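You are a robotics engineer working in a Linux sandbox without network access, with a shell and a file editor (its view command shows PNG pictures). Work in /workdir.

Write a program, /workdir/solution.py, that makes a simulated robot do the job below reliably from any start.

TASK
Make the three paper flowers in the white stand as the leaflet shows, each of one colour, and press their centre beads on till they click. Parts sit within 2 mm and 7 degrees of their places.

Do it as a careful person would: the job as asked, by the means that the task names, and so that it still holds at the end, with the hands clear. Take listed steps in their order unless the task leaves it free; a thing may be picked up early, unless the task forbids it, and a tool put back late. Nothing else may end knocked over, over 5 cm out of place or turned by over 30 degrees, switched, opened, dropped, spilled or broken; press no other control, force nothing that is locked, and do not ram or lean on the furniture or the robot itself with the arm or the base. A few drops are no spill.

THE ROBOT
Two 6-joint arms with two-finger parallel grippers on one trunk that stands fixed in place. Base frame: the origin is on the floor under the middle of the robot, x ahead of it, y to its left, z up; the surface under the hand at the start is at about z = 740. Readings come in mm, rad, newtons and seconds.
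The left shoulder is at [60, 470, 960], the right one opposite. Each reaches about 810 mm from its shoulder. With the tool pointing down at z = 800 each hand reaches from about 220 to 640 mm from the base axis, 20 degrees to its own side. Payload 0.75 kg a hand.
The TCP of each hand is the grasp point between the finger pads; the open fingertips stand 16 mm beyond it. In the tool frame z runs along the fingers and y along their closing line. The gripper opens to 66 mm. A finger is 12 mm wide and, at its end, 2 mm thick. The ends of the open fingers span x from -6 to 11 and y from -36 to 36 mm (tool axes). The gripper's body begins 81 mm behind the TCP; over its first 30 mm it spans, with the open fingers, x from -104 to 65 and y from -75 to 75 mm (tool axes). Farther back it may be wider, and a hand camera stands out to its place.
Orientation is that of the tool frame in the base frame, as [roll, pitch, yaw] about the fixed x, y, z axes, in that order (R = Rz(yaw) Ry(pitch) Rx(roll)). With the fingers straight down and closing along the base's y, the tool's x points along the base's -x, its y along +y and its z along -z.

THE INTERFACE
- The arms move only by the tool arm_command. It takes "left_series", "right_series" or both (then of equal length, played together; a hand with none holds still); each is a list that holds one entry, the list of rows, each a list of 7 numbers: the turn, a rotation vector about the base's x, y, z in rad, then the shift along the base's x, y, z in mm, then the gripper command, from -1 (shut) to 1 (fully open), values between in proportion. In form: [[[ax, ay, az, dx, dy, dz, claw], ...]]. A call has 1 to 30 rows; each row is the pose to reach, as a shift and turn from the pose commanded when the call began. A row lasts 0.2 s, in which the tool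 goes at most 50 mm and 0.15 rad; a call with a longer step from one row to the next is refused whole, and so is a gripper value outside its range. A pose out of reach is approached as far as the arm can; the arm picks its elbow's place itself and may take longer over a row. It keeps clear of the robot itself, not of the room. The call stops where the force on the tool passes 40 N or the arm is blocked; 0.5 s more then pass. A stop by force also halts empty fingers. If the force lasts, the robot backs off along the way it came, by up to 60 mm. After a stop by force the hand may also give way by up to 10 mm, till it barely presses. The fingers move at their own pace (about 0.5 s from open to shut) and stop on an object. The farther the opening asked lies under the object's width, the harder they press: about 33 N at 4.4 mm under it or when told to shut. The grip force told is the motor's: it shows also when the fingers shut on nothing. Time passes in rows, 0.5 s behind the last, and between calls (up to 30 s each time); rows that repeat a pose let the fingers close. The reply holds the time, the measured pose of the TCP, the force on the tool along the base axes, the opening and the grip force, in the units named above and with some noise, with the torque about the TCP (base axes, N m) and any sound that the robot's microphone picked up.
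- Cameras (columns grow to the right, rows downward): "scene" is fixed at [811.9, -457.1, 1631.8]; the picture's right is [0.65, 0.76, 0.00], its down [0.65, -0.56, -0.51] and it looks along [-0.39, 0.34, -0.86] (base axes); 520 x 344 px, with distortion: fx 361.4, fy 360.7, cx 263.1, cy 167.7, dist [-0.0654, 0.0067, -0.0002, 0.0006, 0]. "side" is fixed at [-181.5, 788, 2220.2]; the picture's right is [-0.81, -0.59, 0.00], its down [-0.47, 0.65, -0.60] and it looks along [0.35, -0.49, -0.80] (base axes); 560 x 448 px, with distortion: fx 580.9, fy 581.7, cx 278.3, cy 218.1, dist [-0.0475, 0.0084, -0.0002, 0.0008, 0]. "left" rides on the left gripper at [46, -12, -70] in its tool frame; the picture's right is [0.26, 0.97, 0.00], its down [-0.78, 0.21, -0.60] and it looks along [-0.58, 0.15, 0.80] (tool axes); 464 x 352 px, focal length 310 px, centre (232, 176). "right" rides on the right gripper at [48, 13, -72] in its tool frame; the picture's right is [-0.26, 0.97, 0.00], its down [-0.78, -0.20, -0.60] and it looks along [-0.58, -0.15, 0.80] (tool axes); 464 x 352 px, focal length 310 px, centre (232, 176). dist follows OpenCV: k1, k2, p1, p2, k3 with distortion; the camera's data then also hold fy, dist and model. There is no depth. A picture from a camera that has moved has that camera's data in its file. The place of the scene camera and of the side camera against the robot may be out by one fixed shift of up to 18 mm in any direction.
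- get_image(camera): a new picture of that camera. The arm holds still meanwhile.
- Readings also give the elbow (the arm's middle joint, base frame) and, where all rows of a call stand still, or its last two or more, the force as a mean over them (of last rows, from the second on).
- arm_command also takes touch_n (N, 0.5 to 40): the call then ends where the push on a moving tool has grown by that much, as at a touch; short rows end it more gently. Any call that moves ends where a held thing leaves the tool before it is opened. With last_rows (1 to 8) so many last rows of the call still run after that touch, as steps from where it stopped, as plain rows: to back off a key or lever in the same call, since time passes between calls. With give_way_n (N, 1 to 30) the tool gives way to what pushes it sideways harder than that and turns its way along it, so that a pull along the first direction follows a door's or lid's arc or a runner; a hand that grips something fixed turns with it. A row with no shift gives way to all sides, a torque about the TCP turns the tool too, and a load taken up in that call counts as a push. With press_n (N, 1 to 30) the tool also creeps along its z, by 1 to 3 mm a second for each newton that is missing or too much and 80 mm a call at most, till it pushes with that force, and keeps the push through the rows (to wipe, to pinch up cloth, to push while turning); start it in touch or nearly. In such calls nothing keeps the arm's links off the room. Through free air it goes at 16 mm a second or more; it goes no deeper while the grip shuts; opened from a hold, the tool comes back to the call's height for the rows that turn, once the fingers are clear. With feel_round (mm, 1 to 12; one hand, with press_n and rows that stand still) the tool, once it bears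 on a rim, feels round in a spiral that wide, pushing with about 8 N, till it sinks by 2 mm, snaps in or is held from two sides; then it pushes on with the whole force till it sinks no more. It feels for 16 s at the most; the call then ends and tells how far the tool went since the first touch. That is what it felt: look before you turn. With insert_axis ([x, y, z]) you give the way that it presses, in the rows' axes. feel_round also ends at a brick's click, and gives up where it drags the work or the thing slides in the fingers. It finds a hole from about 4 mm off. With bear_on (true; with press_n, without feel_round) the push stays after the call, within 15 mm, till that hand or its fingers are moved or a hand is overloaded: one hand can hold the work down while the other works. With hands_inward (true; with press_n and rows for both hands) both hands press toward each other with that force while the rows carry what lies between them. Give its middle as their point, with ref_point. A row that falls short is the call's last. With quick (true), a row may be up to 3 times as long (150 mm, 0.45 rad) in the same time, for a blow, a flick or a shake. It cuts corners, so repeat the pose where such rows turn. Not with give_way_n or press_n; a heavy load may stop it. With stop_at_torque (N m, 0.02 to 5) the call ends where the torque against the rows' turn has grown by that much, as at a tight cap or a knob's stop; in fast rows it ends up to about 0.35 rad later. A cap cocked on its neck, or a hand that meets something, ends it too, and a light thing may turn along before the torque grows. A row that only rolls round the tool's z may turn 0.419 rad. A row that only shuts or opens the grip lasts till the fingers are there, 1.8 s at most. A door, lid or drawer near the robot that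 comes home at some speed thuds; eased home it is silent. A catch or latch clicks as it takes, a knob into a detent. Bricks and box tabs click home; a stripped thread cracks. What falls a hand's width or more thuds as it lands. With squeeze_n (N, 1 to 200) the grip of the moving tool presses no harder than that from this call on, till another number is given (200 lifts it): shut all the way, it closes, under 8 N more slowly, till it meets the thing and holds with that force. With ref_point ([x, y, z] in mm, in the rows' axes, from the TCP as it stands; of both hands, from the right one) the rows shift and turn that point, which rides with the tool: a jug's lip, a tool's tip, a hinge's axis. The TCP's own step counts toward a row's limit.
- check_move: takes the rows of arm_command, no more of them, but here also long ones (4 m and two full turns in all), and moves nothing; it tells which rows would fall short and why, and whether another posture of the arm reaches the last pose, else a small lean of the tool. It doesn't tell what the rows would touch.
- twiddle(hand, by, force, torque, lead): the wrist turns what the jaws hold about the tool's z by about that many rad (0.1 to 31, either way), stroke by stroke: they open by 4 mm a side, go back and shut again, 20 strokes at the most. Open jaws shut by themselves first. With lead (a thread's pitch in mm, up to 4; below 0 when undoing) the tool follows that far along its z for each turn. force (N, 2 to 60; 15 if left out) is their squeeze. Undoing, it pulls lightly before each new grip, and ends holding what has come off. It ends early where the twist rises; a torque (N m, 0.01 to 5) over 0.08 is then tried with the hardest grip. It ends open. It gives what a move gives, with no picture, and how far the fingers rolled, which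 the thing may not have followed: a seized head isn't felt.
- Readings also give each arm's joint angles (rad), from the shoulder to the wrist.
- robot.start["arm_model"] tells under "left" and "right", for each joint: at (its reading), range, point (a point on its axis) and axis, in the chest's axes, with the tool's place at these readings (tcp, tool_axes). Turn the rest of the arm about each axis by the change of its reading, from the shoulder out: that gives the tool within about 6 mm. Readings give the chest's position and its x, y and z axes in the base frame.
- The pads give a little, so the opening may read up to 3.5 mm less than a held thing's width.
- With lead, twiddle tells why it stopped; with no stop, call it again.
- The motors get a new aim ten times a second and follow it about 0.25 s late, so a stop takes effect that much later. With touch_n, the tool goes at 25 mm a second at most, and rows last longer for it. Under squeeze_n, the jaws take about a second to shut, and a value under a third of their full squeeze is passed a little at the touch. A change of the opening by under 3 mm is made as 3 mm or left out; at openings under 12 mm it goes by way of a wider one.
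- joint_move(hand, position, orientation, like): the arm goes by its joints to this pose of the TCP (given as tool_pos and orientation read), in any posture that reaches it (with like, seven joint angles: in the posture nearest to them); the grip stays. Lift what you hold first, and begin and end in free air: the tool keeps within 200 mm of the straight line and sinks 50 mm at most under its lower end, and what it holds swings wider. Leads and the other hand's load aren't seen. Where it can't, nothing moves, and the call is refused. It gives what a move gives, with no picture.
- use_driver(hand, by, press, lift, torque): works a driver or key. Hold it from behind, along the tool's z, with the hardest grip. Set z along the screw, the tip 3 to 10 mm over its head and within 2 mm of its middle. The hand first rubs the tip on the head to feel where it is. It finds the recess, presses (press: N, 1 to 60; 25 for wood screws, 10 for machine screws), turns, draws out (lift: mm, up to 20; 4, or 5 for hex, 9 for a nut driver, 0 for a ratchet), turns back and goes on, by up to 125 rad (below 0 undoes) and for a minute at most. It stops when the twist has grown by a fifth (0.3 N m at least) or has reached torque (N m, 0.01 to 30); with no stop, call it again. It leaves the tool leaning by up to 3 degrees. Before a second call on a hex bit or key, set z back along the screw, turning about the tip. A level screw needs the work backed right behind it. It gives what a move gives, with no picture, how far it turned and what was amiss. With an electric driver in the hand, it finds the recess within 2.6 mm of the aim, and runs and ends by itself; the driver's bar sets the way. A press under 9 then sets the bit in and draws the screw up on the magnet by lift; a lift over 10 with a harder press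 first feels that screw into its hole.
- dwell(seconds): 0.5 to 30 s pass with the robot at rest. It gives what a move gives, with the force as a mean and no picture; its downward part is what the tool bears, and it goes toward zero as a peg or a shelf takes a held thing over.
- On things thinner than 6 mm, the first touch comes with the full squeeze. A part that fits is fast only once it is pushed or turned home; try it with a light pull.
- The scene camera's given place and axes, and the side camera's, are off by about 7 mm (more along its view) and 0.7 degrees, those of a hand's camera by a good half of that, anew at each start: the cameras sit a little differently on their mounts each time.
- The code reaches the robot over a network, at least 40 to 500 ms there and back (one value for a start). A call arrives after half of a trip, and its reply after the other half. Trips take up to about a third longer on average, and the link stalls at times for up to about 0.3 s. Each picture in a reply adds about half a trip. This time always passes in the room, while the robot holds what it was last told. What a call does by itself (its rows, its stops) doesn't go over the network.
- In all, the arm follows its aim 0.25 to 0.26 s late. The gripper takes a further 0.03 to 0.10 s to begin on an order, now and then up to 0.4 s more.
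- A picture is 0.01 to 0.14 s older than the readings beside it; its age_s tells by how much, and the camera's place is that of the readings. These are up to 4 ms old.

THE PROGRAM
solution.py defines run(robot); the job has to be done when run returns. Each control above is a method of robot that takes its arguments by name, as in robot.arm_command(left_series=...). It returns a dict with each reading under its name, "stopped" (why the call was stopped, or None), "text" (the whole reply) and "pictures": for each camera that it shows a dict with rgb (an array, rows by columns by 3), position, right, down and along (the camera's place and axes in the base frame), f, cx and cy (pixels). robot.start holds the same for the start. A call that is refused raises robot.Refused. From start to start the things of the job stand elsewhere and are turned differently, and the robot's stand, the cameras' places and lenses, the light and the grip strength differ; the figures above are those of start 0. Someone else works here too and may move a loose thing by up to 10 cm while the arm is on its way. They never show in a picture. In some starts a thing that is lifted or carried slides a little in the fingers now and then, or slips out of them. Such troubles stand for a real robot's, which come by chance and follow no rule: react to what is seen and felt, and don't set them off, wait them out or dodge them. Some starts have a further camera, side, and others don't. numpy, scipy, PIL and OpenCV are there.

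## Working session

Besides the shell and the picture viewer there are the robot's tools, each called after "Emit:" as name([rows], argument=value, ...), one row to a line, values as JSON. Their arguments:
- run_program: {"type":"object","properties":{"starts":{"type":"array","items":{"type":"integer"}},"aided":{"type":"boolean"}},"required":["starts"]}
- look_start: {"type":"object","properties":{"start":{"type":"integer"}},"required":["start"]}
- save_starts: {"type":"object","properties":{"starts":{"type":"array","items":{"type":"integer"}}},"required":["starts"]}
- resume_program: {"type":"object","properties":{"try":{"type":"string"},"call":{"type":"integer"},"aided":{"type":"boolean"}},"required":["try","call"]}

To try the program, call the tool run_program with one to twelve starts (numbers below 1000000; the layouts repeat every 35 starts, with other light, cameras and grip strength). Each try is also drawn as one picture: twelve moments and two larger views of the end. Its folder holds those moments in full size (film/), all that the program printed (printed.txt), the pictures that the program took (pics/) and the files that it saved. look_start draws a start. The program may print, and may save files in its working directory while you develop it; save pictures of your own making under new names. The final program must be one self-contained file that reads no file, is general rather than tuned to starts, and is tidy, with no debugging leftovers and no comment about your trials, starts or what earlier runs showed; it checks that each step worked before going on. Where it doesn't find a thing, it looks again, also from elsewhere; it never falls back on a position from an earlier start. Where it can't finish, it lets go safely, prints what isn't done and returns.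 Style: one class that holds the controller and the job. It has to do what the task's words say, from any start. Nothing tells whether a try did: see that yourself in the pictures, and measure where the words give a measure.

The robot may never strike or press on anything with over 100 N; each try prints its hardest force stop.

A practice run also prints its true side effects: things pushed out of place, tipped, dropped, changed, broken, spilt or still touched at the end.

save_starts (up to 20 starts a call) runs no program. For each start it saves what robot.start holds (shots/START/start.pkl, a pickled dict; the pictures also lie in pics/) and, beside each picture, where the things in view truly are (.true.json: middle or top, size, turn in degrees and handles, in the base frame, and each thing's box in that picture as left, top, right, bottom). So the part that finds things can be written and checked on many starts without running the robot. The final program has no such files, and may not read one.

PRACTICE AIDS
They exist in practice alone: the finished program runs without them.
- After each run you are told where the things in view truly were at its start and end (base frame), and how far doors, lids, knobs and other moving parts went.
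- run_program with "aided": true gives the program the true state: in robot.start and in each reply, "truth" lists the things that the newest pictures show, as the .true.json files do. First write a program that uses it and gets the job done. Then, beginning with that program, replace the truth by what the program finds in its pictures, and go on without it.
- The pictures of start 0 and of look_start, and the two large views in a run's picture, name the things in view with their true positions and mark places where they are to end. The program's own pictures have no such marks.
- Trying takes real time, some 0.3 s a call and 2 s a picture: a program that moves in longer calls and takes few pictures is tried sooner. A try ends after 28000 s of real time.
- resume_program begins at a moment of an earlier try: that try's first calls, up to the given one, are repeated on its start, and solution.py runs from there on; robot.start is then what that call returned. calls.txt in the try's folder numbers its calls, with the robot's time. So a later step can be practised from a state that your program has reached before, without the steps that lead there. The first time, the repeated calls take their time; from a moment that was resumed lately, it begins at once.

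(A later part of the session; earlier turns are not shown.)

```bash
cd /workdir && cat src/a_geometry.py src/b_shapes.py
```

```text
"""Assembles the three paper flowers in their stand.

Lengths are in mm and angles in rad; a pose is a 4 x 4 matrix in the base frame.
"""
from types import SimpleNamespace as Record

import cv2
import numpy as np
from scipy.optimize import least_squares
from scipy.spatial.transform import Rotation

# ---------------------------------------------------------------- the robot

SIDES = ("left", "right")
MIRROR = {"left": 1.0, "right": -1.0}
SHOULDER = {side: np.array([60.0, 470.0 * MIRROR[side], 960.0]) for side in SIDES}
LINKS = np.array([305.85, 300.0, 199.75])
ELBOW_KINK = np.arctan2(59.55, 300)
TOOL_AXES = np.array([[0.0, 0.0, 1.0], [0.0, 1.0, 0.0], [-1.0, 0.0, 0.0]])
UP = np.array([0.0, 0.0, 1.0])
OPEN = 66.0
TABLE_Z = 740.0
BOARD_Z = 748.0
# The joint angles that are used: short of the stops, of a straight elbow and of a straight wrist.
JOINT_LOW = np.array([-2.0, -2.4, 0.36, -2.0, 0.28, -2.98])
JOINT_HIGH = np.array([2.0, -0.175, 2.6, 2.0, 2.12, 2.98])


def rotation(axis, angle):
    """Rotation matrices about the x (0), y (1) or z (2) axis."""
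    angle = np.asarray(angle, float)
    i, j = (axis + 1) % 3, (axis + 2) % 3
    matrix = np.zeros(angle.shape + (3, 3))
    matrix[..., axis, axis] = 1
    matrix[..., i, i] = matrix[..., j, j] = np.cos(angle)
    matrix[..., j, i] = np.sin(angle)
    matrix[..., i, j] = -np.sin(angle)
    return matrix


def turn(vector):
    return Rotation.from_rotvec(vector).as_matrix()


def turn_between(start, end):
    """The rotation vector that takes one pose's orientation to another's."""
    return Rotation.from_matrix(end[:3, :3] @ start[:3, :3].T).as_rotvec()


def frame(position=(0.0, 0.0, 0.0), axes=np.eye(3)):
    position, axes = np.asarray(position, float), np.asarray(axes, float)
    pose = np.zeros(np.broadcast_shapes(position.shape[:-1], axes.shape[:-2]) + (4, 4))
    pose[..., :3, :3], pose[..., :3, 3], pose[..., 3, 3] = axes, position, 1
    return pose


def invert(pose):
    axes = np.swapaxes(pose[..., :3, :3], -1, -2)
    return frame(-(axes @ pose[..., :3, 3:])[..., 0], axes)


def apply(pose, points):
    points = np.asarray(points, float)
    if points.ndim == 1:
        return pose[..., :3, :3] @ points + pose[..., :3, 3]
    return points @ np.swapaxes(pose[..., :3, :3], -1, -2) + pose[..., None, :3, 3]


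def shifted(pose, shift):
    return frame(pose[..., :3, 3] + shift, pose[..., :3, :3])


def length(vectors):
    return np.linalg.norm(vectors, axis=-1)


def unit(vectors):
    return vectors / length(vectors)[..., None]


def wrap(angle, period=2 * np.pi):
    return (angle + period / 2) % period - period / 2


def heading(vector):
    return np.arctan2(vector[..., 1], vector[..., 0])


def leaning(azimuth, tilt):
    """Tool axes with the fingers tilted toward the azimuth and the camera on their upper side."""
    return rotation(2, azimuth) @ rotation(1, -np.asarray(tilt)) @ np.diag([1.0, -1.0, -1.0])


def forward(side, joints, links=LINKS):
    """The tool's pose for waist, shoulder, elbow, forearm roll, wrist pitch and tool roll."""
    q = np.moveaxis(np.asarray(joints, float), -1, 0)
    waist = rotation(2, q[0])
    upper, fore = waist @ rotation(1, q[1]), waist @ rotation(1, q[1] + q[2])
    axes = fore @ rotation(0, q[3]) @ rotation(1, q[4]) @ rotation(0, q[5]) @ TOOL_AXES
    reach = links[0] * upper[..., 0] + links[1] * fore[..., 0] + links[2] * axes[..., 2]
    return frame(SHOULDER[side] + reach, axes)


def inverse(side, pose, links=LINKS):
    """Joint angles for a pose; one that is out of reach gives a straight elbow."""
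    wrist = pose[..., :3, 3] - links[2] * pose[..., :3, 2] - SHOULDER[side]
    cosine = (length(wrist) ** 2 - links[0] ** 2 - links[1] ** 2) / (2 * links[0] * links[1])
    bend = np.arccos(np.clip(cosine, -1, 1))
    rise = (np.arctan2(wrist[..., 2], length(wrist[..., :2]))
            + np.arctan2(links[1] * np.sin(bend), links[0] + links[1] * np.cos(bend)))
    fore = rotation(2, heading(wrist)) @ rotation(1, bend - rise)
    m = np.swapaxes(fore, -1, -2) @ pose[..., :3, :3] @ TOOL_AXES.T
    return np.stack([heading(wrist), -rise, bend, np.arctan2(m[..., 1, 0], -m[..., 2, 0]),
                     np.arccos(np.clip(m[..., 0, 0], -1, 1)), np.arctan2(m[..., 0, 1], m[..., 0, 2])], -1)


def joint_readings(side, q):
    """The robot's own seven joint readings for the six angles used here."""
    sign = -MIRROR[side]
    return [float(a) for a in (sign * q[0], q[1] + np.pi / 2 - ELBOW_KINK, 0, q[2] + ELBOW_KINK,
                               sign * q[3], q[4], sign * q[5])]

def jacobian(side, joints):
    """How the tool's place (3) and orientation (3) change with each joint."""
    here, nudged = forward(side, joints), forward(side, joints + 1e-5 * np.eye(6))
    turns = Rotation.from_matrix(nudged[:, :3, :3] @ here[:3, :3].T).as_rotvec()
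    return np.c_[nudged[:, :3, 3] - here[:3, 3], turns].T / 1e-5


def read_joints(reply, side):
    """The six joint angles, with their coarse steps filled in from the tool's finer position."""
    a, sign = reply[side + "_joint angles"], -MIRROR[side]
    joints = np.array([sign * a[0], a[1] - np.pi / 2 + ELBOW_KINK, a[3] - ELBOW_KINK, sign * a[4], a[5], sign * a[6]])
    gap = reply[side + "_tool_pos"] - forward(side, joints)[:3, 3]
    return joints + np.linalg.pinv(jacobian(side, joints)[:3], 1e-3) @ gap


def strain(joints):
    """Grows as a posture nears the end of what the arm does well; infinite beyond it."""
    spare = np.minimum(joints - JOINT_LOW, JOINT_HIGH - joints)
    cost = np.exp(-np.maximum(spare, 0) / [0.1, 0.04, 0.15, 0.5, 0.15, 0.05]).sum(-1)
    return np.where(spare.min(-1) > 0, cost, np.inf)


def within_reach(side, pose):
    """The pose, drawn back toward the shoulder as far as its reach needs."""
    wrist = pose[:3, 3] - LINKS[2] * pose[:3, 2] - SHOULDER[side]
    excess = length(wrist[:2]) - np.sqrt(585 ** 2 - wrist[2] ** 2)
    return shifted(pose, -max(excess, 0) * unit(wrist * [1, 1, 0]))


def after_friction(joints, commands, band, seconds):
    """Where joints with dry friction come to rest under new commands: the mean and the variance.

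    A joint sticks, and only creeps, while its lead over the command is within the band.
    """
    middle, half = band.mean(0), (band[1] - band[0]) / 2
    pull = joints - commands - middle
    slips = 0.5 + 0.5 * np.tanh((np.abs(pull) - half - 0.001) / 0.0015)
    stuck, slid = pull * np.exp(-seconds / 18), np.sign(pull) * half
    scatter = np.array([1.1, 1.5, 2.2, 1.3, 1.7, 1.5]) * 1e-3
    return (commands + middle + stuck + slips * (slid - stuck),
            slips * scatter ** 2 + slips * (1 - slips) * (slid - stuck) ** 2)



# ---------------------------------------------------------------- the parts

# Each colour's hue (degrees) and least strength in the plane of log(red / green) and log(blue / green).
TINTS = {"purple": (66, 0.17), "pink": (24, 0.16), "yellow": (-78, 0.31), "green": (-126, 0.25),
         "wood": (-48, 0.2), "brown": (-39, 0.22)}
COLOURS = ("pink", "yellow", "purple")
SIXTH = np.pi / 3
STAND_Z = 787.0
CARD_Z = 756.0
BOARD_HALF = (140.0, 125.0)
PITCH = 66.0
STEM = 126.0
BLOCK = 22.0


def ring(radius, height, x=0.0, count=24):
    angles = np.arange(count) * 2 * np.pi / count
    return np.stack([x + radius * np.cos(angles), radius * np.sin(angles), np.full(count, float(height))], 1)


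def rings(*profile):
    return np.concatenate([ring(radius, height) for radius, height in profile])


def box_corners(xs, ys, zs):
    return np.array([(x, y, z) for x in xs for y in ys for z in zs], float)


def balls(points, radius):
    return np.c_[points, np.full(len(points), float(radius))]


def make_shape(solids, sheets=(), holes=(), **facts):
    """A silhouette model: convex solids, thin sheets (polygons) and holes (pairs of rings).

    Its balls (x, y, z, radius), given among the facts, stand for it as an obstacle.
    """
    pieces = [*solids, *sheets, *(rim for hole in holes for rim in hole)]
    points = np.concatenate(pieces)
    low, high = points.min(0), points.max(0)
    return Record(points=points, cuts=np.cumsum([len(piece) for piece in pieces])[:-1],
                  solids=len(solids), sheets=len(sheets), centre=(low + high) / 2,
                  size=float((high - low).max()), **facts)


def petal_shape(radii, half_angles, heights, hub):
    """Six petals, the first along x, round a hub with a hole."""
    sheets = []
    for k in range(6):
        angles = k * SIXTH + np.outer(half_angles, np.linspace(-1, 1, 5))
        grid = np.stack([radii[:, None] * np.cos(angles), radii[:, None] * np.sin(angles),
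                         np.broadcast_to(heights[:, None], angles.shape)], -1)
        sheets += [np.concatenate([inner, outer[::-1]]) for inner, outer in zip(grid, grid[1:])]
    body = np.r_[balls(ring(radii[-1] - 2, heights[-1] - 2, count=30), 2),
                 balls(ring(radii[4] - 2, heights[4] - 1, count=18), 2), balls(ring(4, 3, count=3), 3)]
    return make_shape([rings((7, 0), (7, hub))], sheets, [(ring(2.95, 0), ring(2.95, hub))],
                      radius=radii[-1], height=max(heights[-1], hub), hub=hub, balls=body)


def cup_shape(radius, height, foot, curve, slit, corner, bluntness, bulge):
    t = np.array([0, .2, .4, .58, .7, .8, .88, .94, .98, 1])
    radii = 6.5 + (radius - 6.5) * (t + bulge * t * (1 - t))
    gap = np.interp(t, [0, corner], [slit, slit / 4])
    rounding = np.sqrt(np.clip(1 - np.clip((t - corner) / (1 - corner), 0, 1) ** bluntness, 0, 1))
    return petal_shape(radii, (SIXTH / 2 - gap / 2 / radii) * rounding, foot + (height - foot) * t ** curve, 5.0)


def collar_shape():
    t = np.array([0, .15, .3, .5, .65, .78, .87, .94, .98, 1])
    along = 6.5 + 20.5 * t
    across = 6.62 * np.clip(np.sin(np.pi * (0.07 + 0.93 * t)), 0, 1) ** 0.47
    return petal_shape(np.hypot(along, across), np.arctan2(across, along), 6 + 1.8 * t ** 2, 7.8)


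def bead_shape(radius=7.5, waist=11.0, height=19.0):
    dome = [(radius * np.cos(a), waist + (height - waist) * np.sin(a)) for a in np.linspace(0, 1.45, 7)]
    return make_shape([rings((radius - 0.5, 0), (radius, 0.6), *dome)], radius=radius, height=height,
                      balls=balls(box_corners([0], [0], [6.5, 11.5]), 8))


def stem_shape(neck=90.0, shoulder=99.0):
    solids = [rings((3.5, 0), (3.5, neck)), rings((3.5, neck), (7, shoulder - 0.8), (7, shoulder)),
              rings((2.5, shoulder), (2.5, STEM - 0.6), (1.9, STEM))]
    body = np.r_[balls(box_corners([0], [0], np.arange(3, STEM, 6)), 3.7), [[0, 0, shoulder - 3, 7]]]
    return make_shape(solids, radius=3.5, height=STEM, balls=body)


def card_shape():
    holes = [(ring(5.5, 0, x), ring(5.5, 3, x)) for x in (-PITCH, 0, PITCH)]
    return make_shape([box_corners((-98, 98), (-27, 27), (0, 3))], holes=holes, radius=27.0, height=3.0,
                      balls=balls(box_corners(np.linspace(-95, 95, 25), np.linspace(-24, 24, 5), [0]), 3.5))


def stand_shape():
    """The stand, with its origin in the middle of its top."""
    xs, ys, zs = np.linspace(-101, 101, 26), np.linspace(-30, 30, 9), (-4, -16, -28, -40)
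    body = np.r_[box_corners(xs, ys[[0, -1]], zs), box_corners(xs[[0, -1]], ys[1:-1], zs), box_corners(xs[1:-1:2], ys[2:-2:2], [-4])]
    return make_shape([box_corners((-105, 105), (-34, 34), (-1, 0))], balls=balls(body, 4.5))


SHAPES = {
    "stand": stand_shape(),
    "card": card_shape(),
    "stem": stem_shape(),
    "bead": bead_shape(),
    "collar": collar_shape(),
    "large": cup_shape(28.0, 13, 2.08, 2.04, 2.0, 0.48, 4.07, 0.60),
    "middle": cup_shape(21.5, 13, 1.77, 2.01, 1.1, 0.51, 3.47, 0.55),
    "small": cup_shape(15.5, 12, 2.45, 2.34, 1.0, 0.58, 3.51, 0.47),
}
CUPS = ("large", "middle", "small")


def finger_shape(opening, roots=True):
    """Both fingers in the tool frame: a wedge each, and the block that it grows from."""
    pieces = [np.r_[box_corners((-1.4, 8.7), (0, 0.2), (16,)), box_corners((-18.9, 18.7), (4.5, 22.1), (-34,))]]
    if roots:
        pieces.append(np.r_[box_corners((-15, 20), (7, 37), (-32,)), box_corners((-15, 29), (7, 37), (-52,))])
    return make_shape([(piece + [0, opening / 2, 0]) * [1, sign, 1] for piece in pieces for sign in (1, -1)])

# The hand behind the fingers, as boxes (x from, x to, half width, z from, z to): slides, camera, bracket, wrist.
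HAND_BOXES = ((-32, 32, 75, -115, -78), (20, 68, 36, -115, -60), (-106, -20, 26, -142, -88), (-45, 45, 50, -245, -111))


def hand_gap(points, opening):
    """At least how far points, given in the tool frame, lie from the hand."""
    x, y, z = points[..., 0], np.abs(points[..., 1]), points[..., 2]
    back, out = 16 - z, y - opening / 2
    gap = np.max([-back, back - 52, 0.98 * (x - 8.7 - 0.2 * back), 0.94 * (-1.4 - 0.35 * back - x),
                  -out, 0.92 * (out - 2 - 0.41 * back)], 0)
    for x0, x1, half, z0, z1 in ((-19, 29, opening / 2 + 37, -80, -32), *HAND_BOXES):
        beyond = np.maximum([np.maximum(x0 - x, x - x1), y - half, np.maximum(z0 - z, z - z1)], 0)
        gap = np.minimum(gap, np.sqrt((beyond ** 2).sum(0)))
    return gap


def hand_corners(opening):
    boxes = ((-19, 29, opening / 2 + 37, -80, -32), *HAND_BOXES)
    return np.concatenate([box_corners((x0, x1), (-half, half), (z0, z1)) for x0, x1, half, z0, z1 in boxes])


def finger_ends(opening):
    """Corners of the two fingertips and of the fingers a little way up, finger by finger."""
    corners = np.r_[box_corners((-1.4, 8.7), (0, 2), (16,)), box_corners((-4.9, 10.7), (0, 6), (6,))] + [0, opening / 2, 0]
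    return np.array([corners, corners * [1, -1, 1]])
```

```bash
cd /workdir && cat src/c1_vision.py src/c2_find.py
```

```text
# ---------------------------------------------------------------- seeing

def blur(image, sigma):
    return cv2.GaussianBlur(np.asarray(image, np.float32), (0, 0), sigma)


def grow(mask, pixels):
    """Widens a mask by so many pixels, or narrows it if that is below zero."""
    disc = cv2.getStructuringElement(cv2.MORPH_ELLIPSE, (2 * abs(pixels) + 1,) * 2)
    return (cv2.dilate if pixels > 0 else cv2.erode)(mask.astype(np.uint8), disc) > 0


def white_of(rgb):
    """The colour of the brightest neutral things in a picture."""
    pixels = cv2.blur(rgb.astype(np.float32), (5, 5)).reshape(-1, 3)
    floor = pixels.min(1)
    return np.median(pixels[floor >= np.percentile(floor, 94)], 0)


def colour_mask(shot, colour):
    """Pixels of one hue, whatever their brightness."""
    if colour not in shot.masks:
        smooth = blur(shot.image, 0.8) + 0.015
        red, blue = np.log(smooth[..., 0] / smooth[..., 1]), np.log(smooth[..., 2] / smooth[..., 1])
        hue, least = np.radians(TINTS[colour][0]), TINTS[colour][1]
        strength = red * np.cos(hue) + blue * np.sin(hue)
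        stray = np.abs(blue * np.cos(hue) - red * np.sin(hue))
        shot.masks[colour] = ((strength > least) & (stray < 0.04 + 0.24 * strength)
                              & (smooth.max(2) > 0.08) & shot.clear)
    return shot.masks[colour]


def blobs(mask, least):
    """The mask's connected patches, each as an array of (column, row)."""
    count, labels = cv2.connectedComponents(grow(grow(mask, 1), -1).astype(np.uint8))
    sizes = np.bincount(labels.ravel(), minlength=count)
    return [np.argwhere(labels == k)[:, ::-1].astype(float) for k in range(1, count) if sizes[k] >= least]


def project(shot, points):
    local = apply(invert(shot.pose), points)
    return local[..., :2] / np.maximum(local[..., 2:], 5.0) * shot.focal + shot.centre


def rays(shot, pixels):
    flat = (np.asarray(pixels, float) - shot.centre) / shot.focal
    return np.concatenate([flat, np.ones_like(flat[..., :1])], -1) @ shot.pose[:3, :3].T


def on_level(shot, pixels, height):
    """Where the pixels' rays meet a level plane."""
    eye, ways = shot.pose[:3, 3], rays(shot, pixels)
    return eye + ways * ((height - eye[2]) / np.minimum(ways[..., 2], -0.05))[..., None]


def scale_at(shot, point):
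    """Pixels a millimetre at a point."""
    return shot.focal / max(apply(invert(shot.pose), point)[2], 5.0)


def window(shot, points, margin):
    """The part of the picture round some points, as left, top, right, bottom."""
    pixels, size = project(shot, points), shot.image.shape[1::-1]
    low = np.clip(pixels.min(0) - margin, 0, size).astype(int)
    return (*low, *np.clip(pixels.max(0) + margin + 1, 0, size).astype(int))


def crop(image, box):
    return image[box[1]:box[3], box[0]:box[2]]


def render(shot, shape, pose, box, sigma=1.0):
    """How much of each pixel in the box the shape covers."""
    size, fine = (box[2] - box[0], box[3] - box[1]), 3
    pixels = ((project(shot, apply(pose, shape.points)) - box[:2] + 0.5) * fine - 0.5) * 16
    pieces = np.split(np.round(pixels).astype(np.int32), shape.cuts)
    canvas = np.zeros((size[1] * fine, size[0] * fine), np.uint8)
    for piece in pieces[:shape.solids]:
        cv2.fillConvexPoly(canvas, cv2.convexHull(piece), 255, 8, 4)
    for piece in pieces[shape.solids:shape.solids + shape.sheets]:
        cv2.fillPoly(canvas, [piece], 255, 8, 4)
    rims = pieces[shape.solids + shape.sheets:]
    for pair in zip(rims[::2], rims[1::2]):
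        area, common = cv2.intersectConvexConvex(*(cv2.convexHull(rim.astype(np.float32)) for rim in pair))
        if area > 0:
            cv2.fillConvexPoly(canvas, np.round(common).astype(np.int32), 0, 8, 4)
    return blur(cv2.resize(canvas, size, interpolation=cv2.INTER_AREA), sigma) / 255


def unmix(image, model, clear):
    """Each pixel's share of the thing's colour against the colour beside it, and how sure that is."""
    def local_colour(where):
        weight = (where & clear).astype(np.float32)
        return blur(image * weight[..., None], 2.5) / (blur(weight, 2.5)[..., None] + 1e-6), blur(weight, 2.5) > 0.01

    (inner, has_inner), (outer, has_outer) = local_colour(model > 0.88), local_colour(model < 0.06)
    ii, io, oo = (inner * inner).sum(2), (inner * outer).sum(2), (outer * outer).sum(2)
    pi, po = (image * inner).sum(2), (image * outer).sum(2)
    slack = 2e-3 * ii * oo / (ii + oo + 1e-6) + 1e-5
    ii, io, oo, pi, po = ii + slack, io + slack, oo + slack, pi + slack, po + slack
    own, other = np.maximum(pi * oo - po * io, 0), np.maximum(po * ii - pi * io, 0)
    contrast = (ii * oo - io * io) / np.maximum(ii, oo)
    return own / (own + other + 1e-12), contrast / (contrast + 0.03 ** 2) * (has_inner & has_outer & clear)


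def fit(shape, colours, pose, shots, trust=(30.0, 0.6, 1.0), stages=(3.0, 1.5, 0, 0)):
    """Moves a shape till its outline matches the pictures.

    A stage above zero matches the colour masks blurred by so many pixels, a zero the fine edges.
    Trust is the expected error of the given pose: place (mm), tilt and spin (rad).
    Returns the pose and the share of the outline's area that still disagrees.
    """
    first, miss = pose, 9.0
    stiffness = np.diag(1 / np.array([trust[0]] * 3 + [trust[1]] * 2 + [trust[2]]) ** 2)

    def moved(start, step):
        axes = start[:3, :3] @ turn(step[3:])
        return frame(apply(start, shape.centre) + step[:3] - axes @ shape.centre, axes)

    for stage in stages:
        sigma, views = max(stage, 1.0), []
        for shot in shots:
            box = window(shot, apply(pose, shape.points), 6 + 3 * stage)
            if min(box[2] - box[0], box[3] - box[1]) < 10:
                continue
            clear = crop(shot.clear, box)
            mask = crop(np.any([colour_mask(shot, colour) for colour in colours], 0), box)
            if stage:
                seen, weight = blur(mask, sigma) / (blur(clear, sigma) + 1e-6), clear.astype(np.float32)
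            else:
                seen, weight = unmix(crop(shot.image, box), render(shot, shape, pose, box), clear)
            views.append((shot, box, seen, weight, mask))
        if not views:
            return pose, 9.0
        pixel = sigma / scale_at(views[0][0], apply(pose, shape.centre))
        probes = np.diag([0.6 * pixel] * 3 + [2.5 * pixel / shape.size] * 3)
        for _ in range(4 if stage else 2):
            gone = np.r_[apply(pose, shape.centre) - apply(first, shape.centre),
                         first[:3, :3].T @ turn_between(first, pose)]
            normal, pull = stiffness.copy(), -stiffness @ gone
            for shot, box, seen, weight, _ in views:
                error = seen - render(shot, shape, pose, box, sigma)
                slopes = np.array([(render(shot, shape, moved(pose, probe), box, sigma)
                                    - render(shot, shape, moved(pose, -probe), box, sigma)).ravel() / (2 * probe.sum())
                                   for probe in probes])
                weighted = slopes * (4 * sigma * weight / (1 + (error / 0.4) ** 2)).ravel()
                normal += weighted @ slopes.T
                pull += weighted @ error.ravel()
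            step = np.linalg.solve(normal, pull)
            step /= max(1.0, length(step[3:]) / 0.3)
            pose = moved(pose, step)
            if (np.abs(step) < 0.3 * probes.diagonal()).all():
                break
    wrong = total = 0.0
    for shot, box, _, _, mask in views:
        model, clear = render(shot, shape, pose, box), crop(shot.clear, box)
        near = grow(model > 0.5, 4) & clear
        wrong += np.clip(np.abs(blur(mask, 1.0) - model) * 2 - 0.5, 0, 1)[near].sum()
        total += model[clear].sum()
    return pose, wrong / total if total > 20 else 9.0


def petal_guesses(shot, colour):
    """Flat-lying cups or collars that could explain the patches of one colour."""
    guesses = []
    for pixels in blobs(colour_mask(shot, colour), 60):
        spots = on_level(shot, pixels, BOARD_Z + 6)
        middle = spots.mean(0)
        offsets = (spots - middle)[:, :2]
        radii = length(offsets)
        reach = np.percentile(radii, 97) * 1.03
        if not 10 < reach < 38:
            continue
        outer = radii > 0.75 * reach
        spin = np.angle((radii[outer] ** 4 * np.exp(6j * heading(offsets[outer]))).sum()) / 6
        kinds = ["collar"] if colour == "green" else sorted(CUPS, key=lambda k: abs(np.log(SHAPES[k].radius / reach)))
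        guesses.append((kinds[0], frame(middle - 6 * UP, rotation(2, spin))))
    return guesses


def sample(image, pixels, outside=0):
    """The image's values at the pixels."""
    columns, rows = np.moveaxis(np.round(np.clip(pixels, -9, 9999)).astype(int), -1, 0)
    inside = (columns >= 0) & (columns < image.shape[1]) & (rows >= 0) & (rows < image.shape[0])
    values = image[np.where(inside, rows, 0), np.where(inside, columns, 0)]
    values[~inside] = outside
    return values


def shown(shot, shape, pose):
    """The share of a shape that is in the picture and not behind a finger."""
    return sample(shot.clear, project(shot, apply(pose, shape.points))).mean()


def without(shot, *bodies):
    """The same picture with the convex hulls of some sets of points left out."""
    hidden = np.zeros(shot.clear.shape, np.uint8)
    for points in bodies:
        if apply(invert(shot.pose), points)[:, 2].max() > 5:
            cv2.fillConvexPoly(hidden, cv2.convexHull(np.round(project(shot, points)).astype(np.int32)), 1)
    clear = shot.clear & (hidden == 0)
    return Record(**{**vars(shot), "clear": clear, "masks": {name: mask & clear for name, mask in shot.masks.items()}})


# ---------------------------------------------------------------- finding things

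# The table is mapped on a level grid, with x along the rows and y along the columns.
CELL = 2.0
GRID = np.stack(np.meshgrid(np.arange(200, 841, CELL), np.arange(-560, 561, CELL), indexing="ij"), -1)


def from_above(shots, picture_of, height):
    """What each picture shows at the grid's points at one height; NaN where it doesn't show them."""
    views = []
    for shot in shots:
        to_world = np.array([[0, CELL, GRID[0, 0, 0]], [CELL, 0, GRID[0, 0, 1]], [0, 0, height], [0, 0, 1]])
        lens = np.array([[shot.focal, 0, shot.centre[0]], [0, shot.focal, shot.centre[1]], [0, 0, 1]])
        picture = np.where(shot.clear, picture_of(shot), np.nan).astype(np.float32)
        views.append(cv2.warpPerspective(picture, lens @ invert(shot.pose)[:3] @ to_world, GRID.shape[1::-1],
                                         flags=cv2.WARP_INVERSE_MAP | cv2.INTER_LINEAR, borderValue=np.nan))
    return np.array(views)


def mean_view(shots, picture_of, height):
    """The mean of the views from above; it fades to zero where few pictures see."""
    views = from_above(shots, picture_of, height)
    return (np.nansum(views, 0) / (np.isfinite(views).sum(0) + 0.25)).astype(np.float32)


def votes(shots, colour, height):
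    return mean_view(shots, lambda shot: colour_mask(shot, colour), height)


def edge_view(shots, height):
    """The slopes, along x and y, of how much the table looks like white board."""
    def whiteness(shot):
        logs = np.log(blur(shot.image, 1.0) + 0.03)
        return logs[..., 0] - 0.5 * logs[..., 1]

    views = from_above(shots, whiteness, height)
    slopes = [np.clip(np.gradient(views, axis=axis), -0.05, 0.05) / 0.05 for axis in (1, 2)]
    return [(np.nansum(slope, 0) / (np.isfinite(slope).sum(0) + 0.5)).astype(np.float32) for slope in slopes]


def best_match(maps, pattern, reach, angles, allowed=True):
    """The level pose at which a pattern, a function of its own coordinates and its angle, fits the maps best."""
    steps = np.arange(-(reach // CELL), reach // CELL + 1) * CELL
    offsets = np.stack(np.meshgrid(steps, steps, indexing="ij"), -1)

    def attempt(angle):
        kernels = pattern(*np.moveaxis(offsets @ rotation(2, angle)[:2, :2], -1, 0), angle)
        score = sum(cv2.filter2D(values, -1, np.float32(kernel), borderType=cv2.BORDER_CONSTANT)
                    for values, kernel in zip(maps, kernels))
        cell = np.unravel_index(np.argmax(np.where(allowed, score, -np.inf)), score.shape)
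        return score[cell], angle, cell

    coarse = max(map(attempt, angles))[1]
    score, angle, cell = max(map(attempt, coarse + (angles[1] - angles[0]) * np.linspace(-0.6, 0.6, 7)))
    return score, frame([*GRID[cell], 0], rotation(2, angle))


def outline_pattern(half_u, half_v):
    """The inward slopes along the edges of a bright rectangle."""
    def pattern(u, v, angle):
        along_u = -np.sign(u) * np.exp(-((np.abs(u) - half_u) / 3) ** 2) * (np.abs(v) < half_v)
        along_v = -np.sign(v) * np.exp(-((np.abs(v) - half_v) / 3) ** 2) * (np.abs(u) < half_u)
        total = np.abs(along_u).sum() + np.abs(along_v).sum()
        return np.tensordot(rotation(2, angle)[:2, :2], [along_u, along_v], 1) / total
    return pattern


def card_pattern(u, v, _):
    beyond = np.maximum(np.abs(u) - 98, np.abs(v) - 27)
    inside, border = beyond < 0, (beyond > 0) & (beyond < 6)
    return [inside / inside.sum() - 0.5 * border / border.sum()]


def find_boards(shots):
    slopes, angles = edge_view(shots, BOARD_Z), np.radians(np.arange(-15, 16, 1.5))
    found = [best_match(slopes, outline_pattern(*BOARD_HALF), 190, angles, GRID[..., 1] * MIRROR[side] > 100)
             for side in SIDES]
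    return [pose for score, pose in found if score > 0.15]


def find_easel(shots):
    """The middle of the leaflet's lower edge, with x pointing into it."""
    def pattern(u, v, angle):
        edge = np.exp(-(u / 4) ** 2) * (np.abs(v) < 205)
        return np.multiply.outer([np.cos(angle), np.sin(angle)], edge / edge.sum())

    allowed = (GRID[..., 0] > 600) & (np.abs(GRID[..., 1]) < 200)
    return best_match(edge_view(shots, TABLE_Z + 3), pattern, 210, np.radians(np.arange(-30, 31, 1.5)), allowed)[1]


def find_card(shots, height, allowed=True):
    """The pose of the card's upper face if it lies level at that height, else None."""
    score, pose = best_match([votes(shots, "green", height)], card_pattern, 112, np.radians(np.arange(0, 180, 4)), allowed)
    return shifted(pose, height * UP) if score > 0.45 else None


def dots(shot, size):
    """How much darker each pixel is than its surroundings, for spots up to a size in pixels."""
    grey = blur(shot.image.mean(2), 0.7)
    around = cv2.morphologyEx(grey, cv2.MORPH_CLOSE, cv2.getStructuringElement(cv2.MORPH_ELLIPSE, (size | 1,) * 2))
    return 1 - grey / (around + 1e-3)


def find_bare_stand(shots, allowed):
    """The stand by its three holes and its outline."""
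    def holes(shot):
        return dots(shot, int(16 * shot.focal / (shot.pose[2, 3] - STAND_Z)))

    def pattern(u, v, angle):
        spots = sum(np.exp(-((u - k * PITCH) ** 2 + v ** 2) / 3 ** 2) for k in (-1, 0, 1))
        plain = (np.abs(u) < 95) & (np.abs(v) < 22)
        return [spots / spots.sum() - 3 * plain / plain.sum(), *outline_pattern(105, 34)(u, v, angle)]

    maps = [mean_view(shots, holes, STAND_Z - 3), *edge_view(shots, STAND_Z)]
    score, pose = best_match(maps, pattern, 116, np.radians(np.arange(0, 180, 3)), allowed)
    return shifted(pose, STAND_Z * UP) if score > 0.35 else None


def peaks(values, least, apart, most):
    """The places of a map's highest peaks."""
    values, places = values.copy(), []
    while values.max() > least and len(places) < most:
        places.append(GRID[np.unravel_index(np.argmax(values), values.shape)])
        values[length(GRID - places[-1]) < apart] = 0
    return places


def best_views(shots, shape, pose, count=3):
    """The pictures that show the most of a shape, largest."""
    worth = [shown(shot, shape, pose) ** 4 * scale_at(shot, pose[:3, 3]) for shot in shots]
    return [shots[k] for k in np.argsort(worth)[::-1][:count] if shown(shots[k], shape, pose) > 0.5]


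def resting(shape, place, axes):
    """The pose of a shape with its middle over a place and its lowest point at about the boards' height."""
    pose = frame([*place, 0] - axes @ shape.centre, axes)
    return shifted(pose, (BOARD_Z - 3 - lowest(shape, pose)) * UP)


def lowest(shape, pose):
    return apply(pose, shape.points)[:, 2].min()


def fit_loose(kind, colour, place, shots):
    """The best fit, as (miss, pose), of a part that lies on the table near a place, any way round."""
    shape, quarters = SHAPES[kind], np.arange(4) * np.pi / 2
    if kind == "bead":
        rounds = [[np.eye(3), *(rotation(2, quarters + 0.4) @ rotation(1, np.pi / 2))]]
    elif kind == "stem":
        rounds = [rotation(2, np.arange(16) * np.pi / 8) @ rotation(1, np.pi / 2)]
    else:
        spins = rotation(2, np.array([0, 1, 2]) * SIXTH / 3)
        rounds = [spins, [rotation(2, a) @ rotation(1, 0.6) @ spin for a in quarters for spin in spins[:2]],
                  spins @ rotation(1, np.pi)]
    views = best_views(shots, shape, resting(shape, place, np.eye(3)))
    colours = ["green", "wood"] if kind == "stem" else [colour]
    best = 9.0, None
    for guesses in rounds:
        if not views or best[0] < 0.07 or 0.7 < best[0] < 9:
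            break
        trust = (8.0, 0.6, 1e-3 if kind in ("bead", "stem") else 1.0)
        tries = [fit(shape, colours, resting(shape, place, axes), views, trust, (2.5,))
                 for axes in guesses]
        for pose, _ in sorted(tries, key=lambda attempt: attempt[1])[:2]:
            pose, miss = fit(shape, colours, pose, views, trust, (1.2, 0))
            if miss < best[0] and TABLE_Z - 7 < lowest(shape, pose) < BOARD_Z + 14:
                best = miss, pose
    return best


def find_petals(shots, colour, kinds, allowed):
    """Cups or collars of one colour, as (miss, kind, pose)."""
    found, seen = [], blur(votes(shots, colour, BOARD_Z + 4) * allowed, 9 / CELL)
    for place in peaks(seen, 0.2, 30, 5):
        miss, pose, kind = min(((*fit_loose(kind, colour, place, shots), kind) for kind in kinds), key=lambda f: f[0])
        if miss < 0.3 and all(length(pose[:3, 3] - other[:3, 3]) > 12 for _, _, other in found):
            found.append((miss, kind, pose))
    return found


def find_beads(shots, allowed):
    seen = votes(shots, "brown", BOARD_Z + 3) * allowed
    fits = [fit_loose("bead", "brown", place, shots) for place in peaks(blur(seen, 2) - blur(seen, 9), 0.2, 13, 6)]
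    return [(miss, "bead", pose) for miss, pose in fits if miss < 0.3]


def block_under(foot):
    return foot[:3, 3] * [1, 1, 0] + box_corners((-12, 12), (-12, 12), (BOARD_Z, BOARD_Z + BLOCK))


def fit_standing_stem(guess, shots):
    views = [without(shot, block_under(guess)) for shot in best_views(shots, SHAPES["stem"], guess, 4)]
    return fit(SHAPES["stem"], ["green", "wood"], guess, views, (3.0, 0.01, 1e-3), (2.5, 1.0))


def find_standing_stems(shots, allowed):
    """Stems that stand in their blocks."""
    shaft = np.mean([votes(shots, "green", BOARD_Z + height) for height in (35, 50, 65, 80, 92)], 0)
    block = blur(votes(shots, "wood", BOARD_Z + BLOCK - 4), 3)
    seen = (blur(shaft, 0.7) - blur(shaft, 4)) * (block > 0.2) * allowed
    fits = [fit_standing_stem(frame([*place, BOARD_Z]), shots) for place in peaks(seen, 0.15, 25, 4)]
    return [(miss, "stem", pose) for pose, miss in fits if miss < 0.6]
```

```bash
cd /workdir && cat src/d_head.py src/e_calib.py
```

```text
# ---------------------------------------------------------------- the job

# How far joint offsets, link lengths, base place, base tilt, camera place and camera turn may be off.
ARM_ERRORS = np.array([.015, .015, .015, .06, .04, .06, 3, 3, 4, 4, 4, .006, .006, .5, .5, .5, .004, .004, .004])
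FINGERTIPS = np.array([3.6, 0.0, 16.0])
# By how much a joint typically leads its command after moving up (first row) or down its range.
FRICTION_BAND = np.array([[-5.5, 8.5, 1, -2, 0.8, -4.5], [5.5, 36.5, 18, 2, 5.2, 4.5]]) * 1e-3
# Where each hand looks at the whole table from: x, y, z, the lean's azimuth off the radial one, its tilt (degrees).
OVERVIEW = {
    "left": ((480, 385, 1105, 15, 35), (405, 200, 1020, 20, 40), (490, 260, 980, 30, 50), (335, -80, 975, 35, 50),
             (290, 105, 1000, 110, 50), (330, 330, 960, 175, 15), (300, 425, 1075, 160, 15),
             (465, 385, 1030, -170, 20), (480, 315, 1020, -160, 20), (445, 155, 990, -140, 15)),
    "right": ((470, -415, 1065, -20, 30), (550, -410, 1035, -15, 45), (545, -235, 1010, -25, 50),
              (385, -85, 980, -20, 50), (310, 110, 1035, -50, 50), (440, -115, 1080, -75, 30),
              (530, -300, 990, -110, 35), (370, -50, 985, -145, 5), (480, -240, 985, 200, 5), (300, -205, 1050, 150, 20)),
}


class Florist:
    """Controls both arms and does the job."""

    def __init__(self, robot):
        self.robot = robot
        self.arms = {}
        for side in SIDES:
            picture = robot.start["pictures"][side]
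            axes = Rotation.from_matrix(np.transpose([picture[name] for name in ("right", "down", "along")]))
            tool = forward(side, read_joints(robot.start, side))
            self.arms[side] = Record(mount=invert(tool) @ frame(picture["position"], axes.as_matrix()),
                                     white=white_of(picture["rgb"]), aim=tool, grip=1.0, band=FRICTION_BAND.copy(),
                                     synced=False, parked=False, held=None)
            self.set_errors(side, np.zeros(len(ARM_ERRORS)), [])
        self.take_readings(robot.start)
        self.overview = []
        self.parts = []
        self.fixtures = np.zeros((0, 4))
        self.stand = None


    # ------------------------------------------------------------ calibration

    def arm_parts(self, side, errors=None):
        """An arm's true base, joint offsets, link lengths and camera mount."""
        arm = self.arms[side]
        e = (arm.errors if errors is None else errors) * ARM_ERRORS
        base = frame(SHOULDER[side] + e[8:11], turn([e[11], e[12], 0])) @ frame(-SHOULDER[side])
        mount = frame(FINGERTIPS + e[13:16], turn(e[16:19])) @ frame(-FINGERTIPS) @ arm.mount
        return Record(base=base, offsets=e[:6], links=LINKS + [e[6], e[7], 0], mount=mount)

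    def tool_pose(self, side, joints=None, model=None):
        """Where the tool truly is at these joint readings."""
        model = model or self.arms[side].model
        joints = self.arms[side].joints if joints is None else joints
        return model.base @ forward(side, joints + model.offsets, model.links)

    def joints_for(self, side, pose):
        """The joint readings at which the tool truly has this pose."""
        model = self.arms[side].model
        return inverse(side, invert(model.base) @ pose, model.links) - model.offsets

    def set_errors(self, side, errors, shots):
        arm = self.arms[side]
        arm.errors = errors
        arm.model = self.arm_parts(side)
        for shot in shots:
            if shot.side == side:
                shot.tool = self.tool_pose(side, shot.joints)
                shot.pose = shot.tool @ arm.model.mount

    def find_fingers(self, side, shots):
        """Places the camera on the hand by the outline of the open fingers, which stay dark in all pictures."""
        arm = self.arms[side]
        dark = np.max([shot.image for shot in shots], 0).max(2) < 0.48
        filled = np.zeros(dark.shape, np.uint8)
        for pixels in blobs(grow(grow(dark, -3), 3), 3000):
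            cv2.fillConvexPoly(filled, cv2.convexHull(pixels.astype(np.int32)), 1)
        view = Record(**vars(shots[0]))
        view.pose, view.clear = arm.mount, np.zeros(dark.shape, bool)
        view.clear[:270, 25:-25] = True
        view.masks = {"finger": grow(filled, -3) | (dark & grow(filled, 3))}
        pose, miss = fit(finger_shape(OPEN, roots=False), ["finger"], frame(), [view], (8, 5e-4, 5e-4), (10, 4, 1.5, 1))
        if miss > 0.05:
            return False
        arm.mount = invert(pose) @ arm.mount
        self.set_errors(side, arm.errors, shots)
        for shot in shots:
            shot.clear, shot.masks = self.past_fingers(shot), {}
        return True

    def past_fingers(self, shot):
        """The pixels that the fingers leave free."""
        height, width = shot.image.shape[:2]
        return ~grow(render(shot, finger_shape(shot.opening), shot.tool, (0, 0, width, height)) > 0.3, 2)

    @staticmethod
    def landmarks_in(shots):
        """Cups and collars that are wholly in view, as points in the cameras' frames."""
        marks = []
        for shot in shots:
            for colour in (*COLOURS, "green"):
                for kind, guess in petal_guesses(shot, colour):
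                    shape = SHAPES[kind]
                    if shown(shot, shape, guess) < 0.85:
                        continue
                    pose, miss = fit(shape, [colour], guess, [shot], stages=(2.5, 0, 0))
                    if miss < 0.06 and shown(shot, shape, pose) > 0.93:
                        marks.append(Record(shot=shot, colour=colour, lift=shape.centre[2], level=pose[2, 2] > 0.985,
                                            local=apply(invert(shot.pose) @ pose, shape.centre)))
        return marks

    def guess_wrist(self, side, marks):
        """The wrist offsets at which the pictures agree best on where the landmarks lie."""
        steps = np.arange(-3.5, 3.6, 0.45)
        tries = np.zeros((len(steps) ** 3, 6))
        tries[:, 3:] = box_corners(steps, steps, steps)
        joints = np.array([mark.shot.joints for mark in marks]) + (tries * ARM_ERRORS[:6])[:, None]
        cameras = forward(side, joints) @ self.arms[side].mount
        ways = (cameras[..., :3, :3] @ np.array([mark.local for mark in marks])[..., None])[..., 0]
        spots = cameras[..., :2, 3] + ways[..., :2] * (BOARD_Z + 4 - cameras[..., 2:3, 3]) / ways[..., 2:]
        score = -0.05 * (tries ** 2).sum(1)
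        for i, a in enumerate(marks):
            for j, b in enumerate(marks[:i]):
                if a.colour == b.colour and a.shot is not b.shot:
                    score += np.exp(-(length(spots[:, i] - spots[:, j]) / 12) ** 2)
        return np.r_[tries[np.argmax(score)], np.zeros(len(ARM_ERRORS) - 6)]

    def adjust(self, marks, gate, use_range):
        """Fits both arms' errors and the landmarks' places to all sightings; returns each arm's good sightings."""
        groups = []
        for mark in marks:
            spot = on_level(mark.shot, project(mark.shot, apply(mark.shot.pose, mark.local)), BOARD_Z + 4)
            near = [g for g in groups if g.colour == mark.colour and length(np.mean(g.spots, 0) - spot) < gate]
            if not near:
                near = [Record(colour=mark.colour, spots=[], marks=[])]
                groups += near
            near[0].spots.append(spot)
            near[0].marks.append(mark)
        groups = [g for g in groups if len(g.marks) > 1]
        if not groups:
            return {side: 0 for side in SIDES}
        seen = {side: [(k, mark) for k, g in enumerate(groups) for mark in g.marks if mark.shot.side == side]
                for side in SIDES}
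        lifts = np.array([np.median([mark.lift for mark in g.marks]) for g in groups])
        level = np.array([np.mean([mark.level for mark in g.marks]) > 0.6 for g in groups])
        floors, doubt, count = np.full(len(groups), BOARD_Z - 2), np.full(len(groups), 5.0), len(ARM_ERRORS)

        def misfits(x, side):
            if not seen[side]:
                return np.zeros((0, 3))
            model = self.arm_parts(side, x[SIDES.index(side) * count:][:count])
            cameras = self.tool_pose(side, np.array([mark.shot.joints for _, mark in seen[side]]), model) @ model.mount
            places = x[2 * count:].reshape(-1, 3)[[k for k, _ in seen[side]]]
            due, got = apply(invert(cameras), places[:, None])[:, 0], np.array([mark.local for _, mark in seen[side]])
            return np.c_[(due[:, :2] / due[:, 2:] - got[:, :2] / got[:, 2:]) / 1e-3,
                         (due[:, 2] / got[:, 2] - 1) / 0.02 * use_range]

        def residuals(x, softness):
            errors = np.concatenate([misfits(x, side) for side in SIDES])
            squared = (errors ** 2).sum(1, keepdims=True) / softness ** 2 + 1e-9
            return np.r_[(errors * np.sqrt(np.log1p(squared) / squared)).ravel(), x[:2 * count],
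                         (x[2 * count + 2::3] - lifts - floors) / doubt]

        x = np.r_[self.arms["left"].errors, self.arms["right"].errors, np.ravel([np.mean(g.spots, 0) for g in groups])]
        for softness in (30, 8, 3):
            x = least_squares(residuals, x, args=(softness,), method="lm", ftol=1e-4).x
        if use_range:
            feet, tries = x[2 * count + 2::3] - lifts, np.linspace(-6, 6, 49)[:, None]
            nearest = np.where(feet + tries > (TABLE_Z + BOARD_Z) / 2, BOARD_Z, TABLE_Z)
            closeness = np.exp(-((feet + tries - nearest) / 1.2) ** 2) * level
            best = np.argmax(closeness.sum(1) - 0.01 * tries[:, 0] ** 2)
            floors, doubt = nearest[best], np.where(closeness[best] > 0.2, 0.7, 8.0)
            x = least_squares(residuals, x, args=(3,), method="lm", ftol=1e-4).x
        for k, side in enumerate(SIDES):
            self.set_errors(side, x[k * count:][:count], self.overview)
        return {side: int((length(misfits(x, side)) < 4).sum()) for side in SIDES}

    def calibrate(self):
        """Learns from the overview how far each arm and camera truly is from its readings."""
        marks = self.landmarks_in(self.overview)
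        for side in SIDES:
            own = [mark for mark in marks if mark.shot.side == side]
            if len(own) < 6:
                return False
            self.set_errors(side, self.guess_wrist(side, own), self.overview)
        self.adjust(marks, 25, False)
        return min(self.adjust(self.landmarks_in(self.overview), 10, True).values()) >= 9
```

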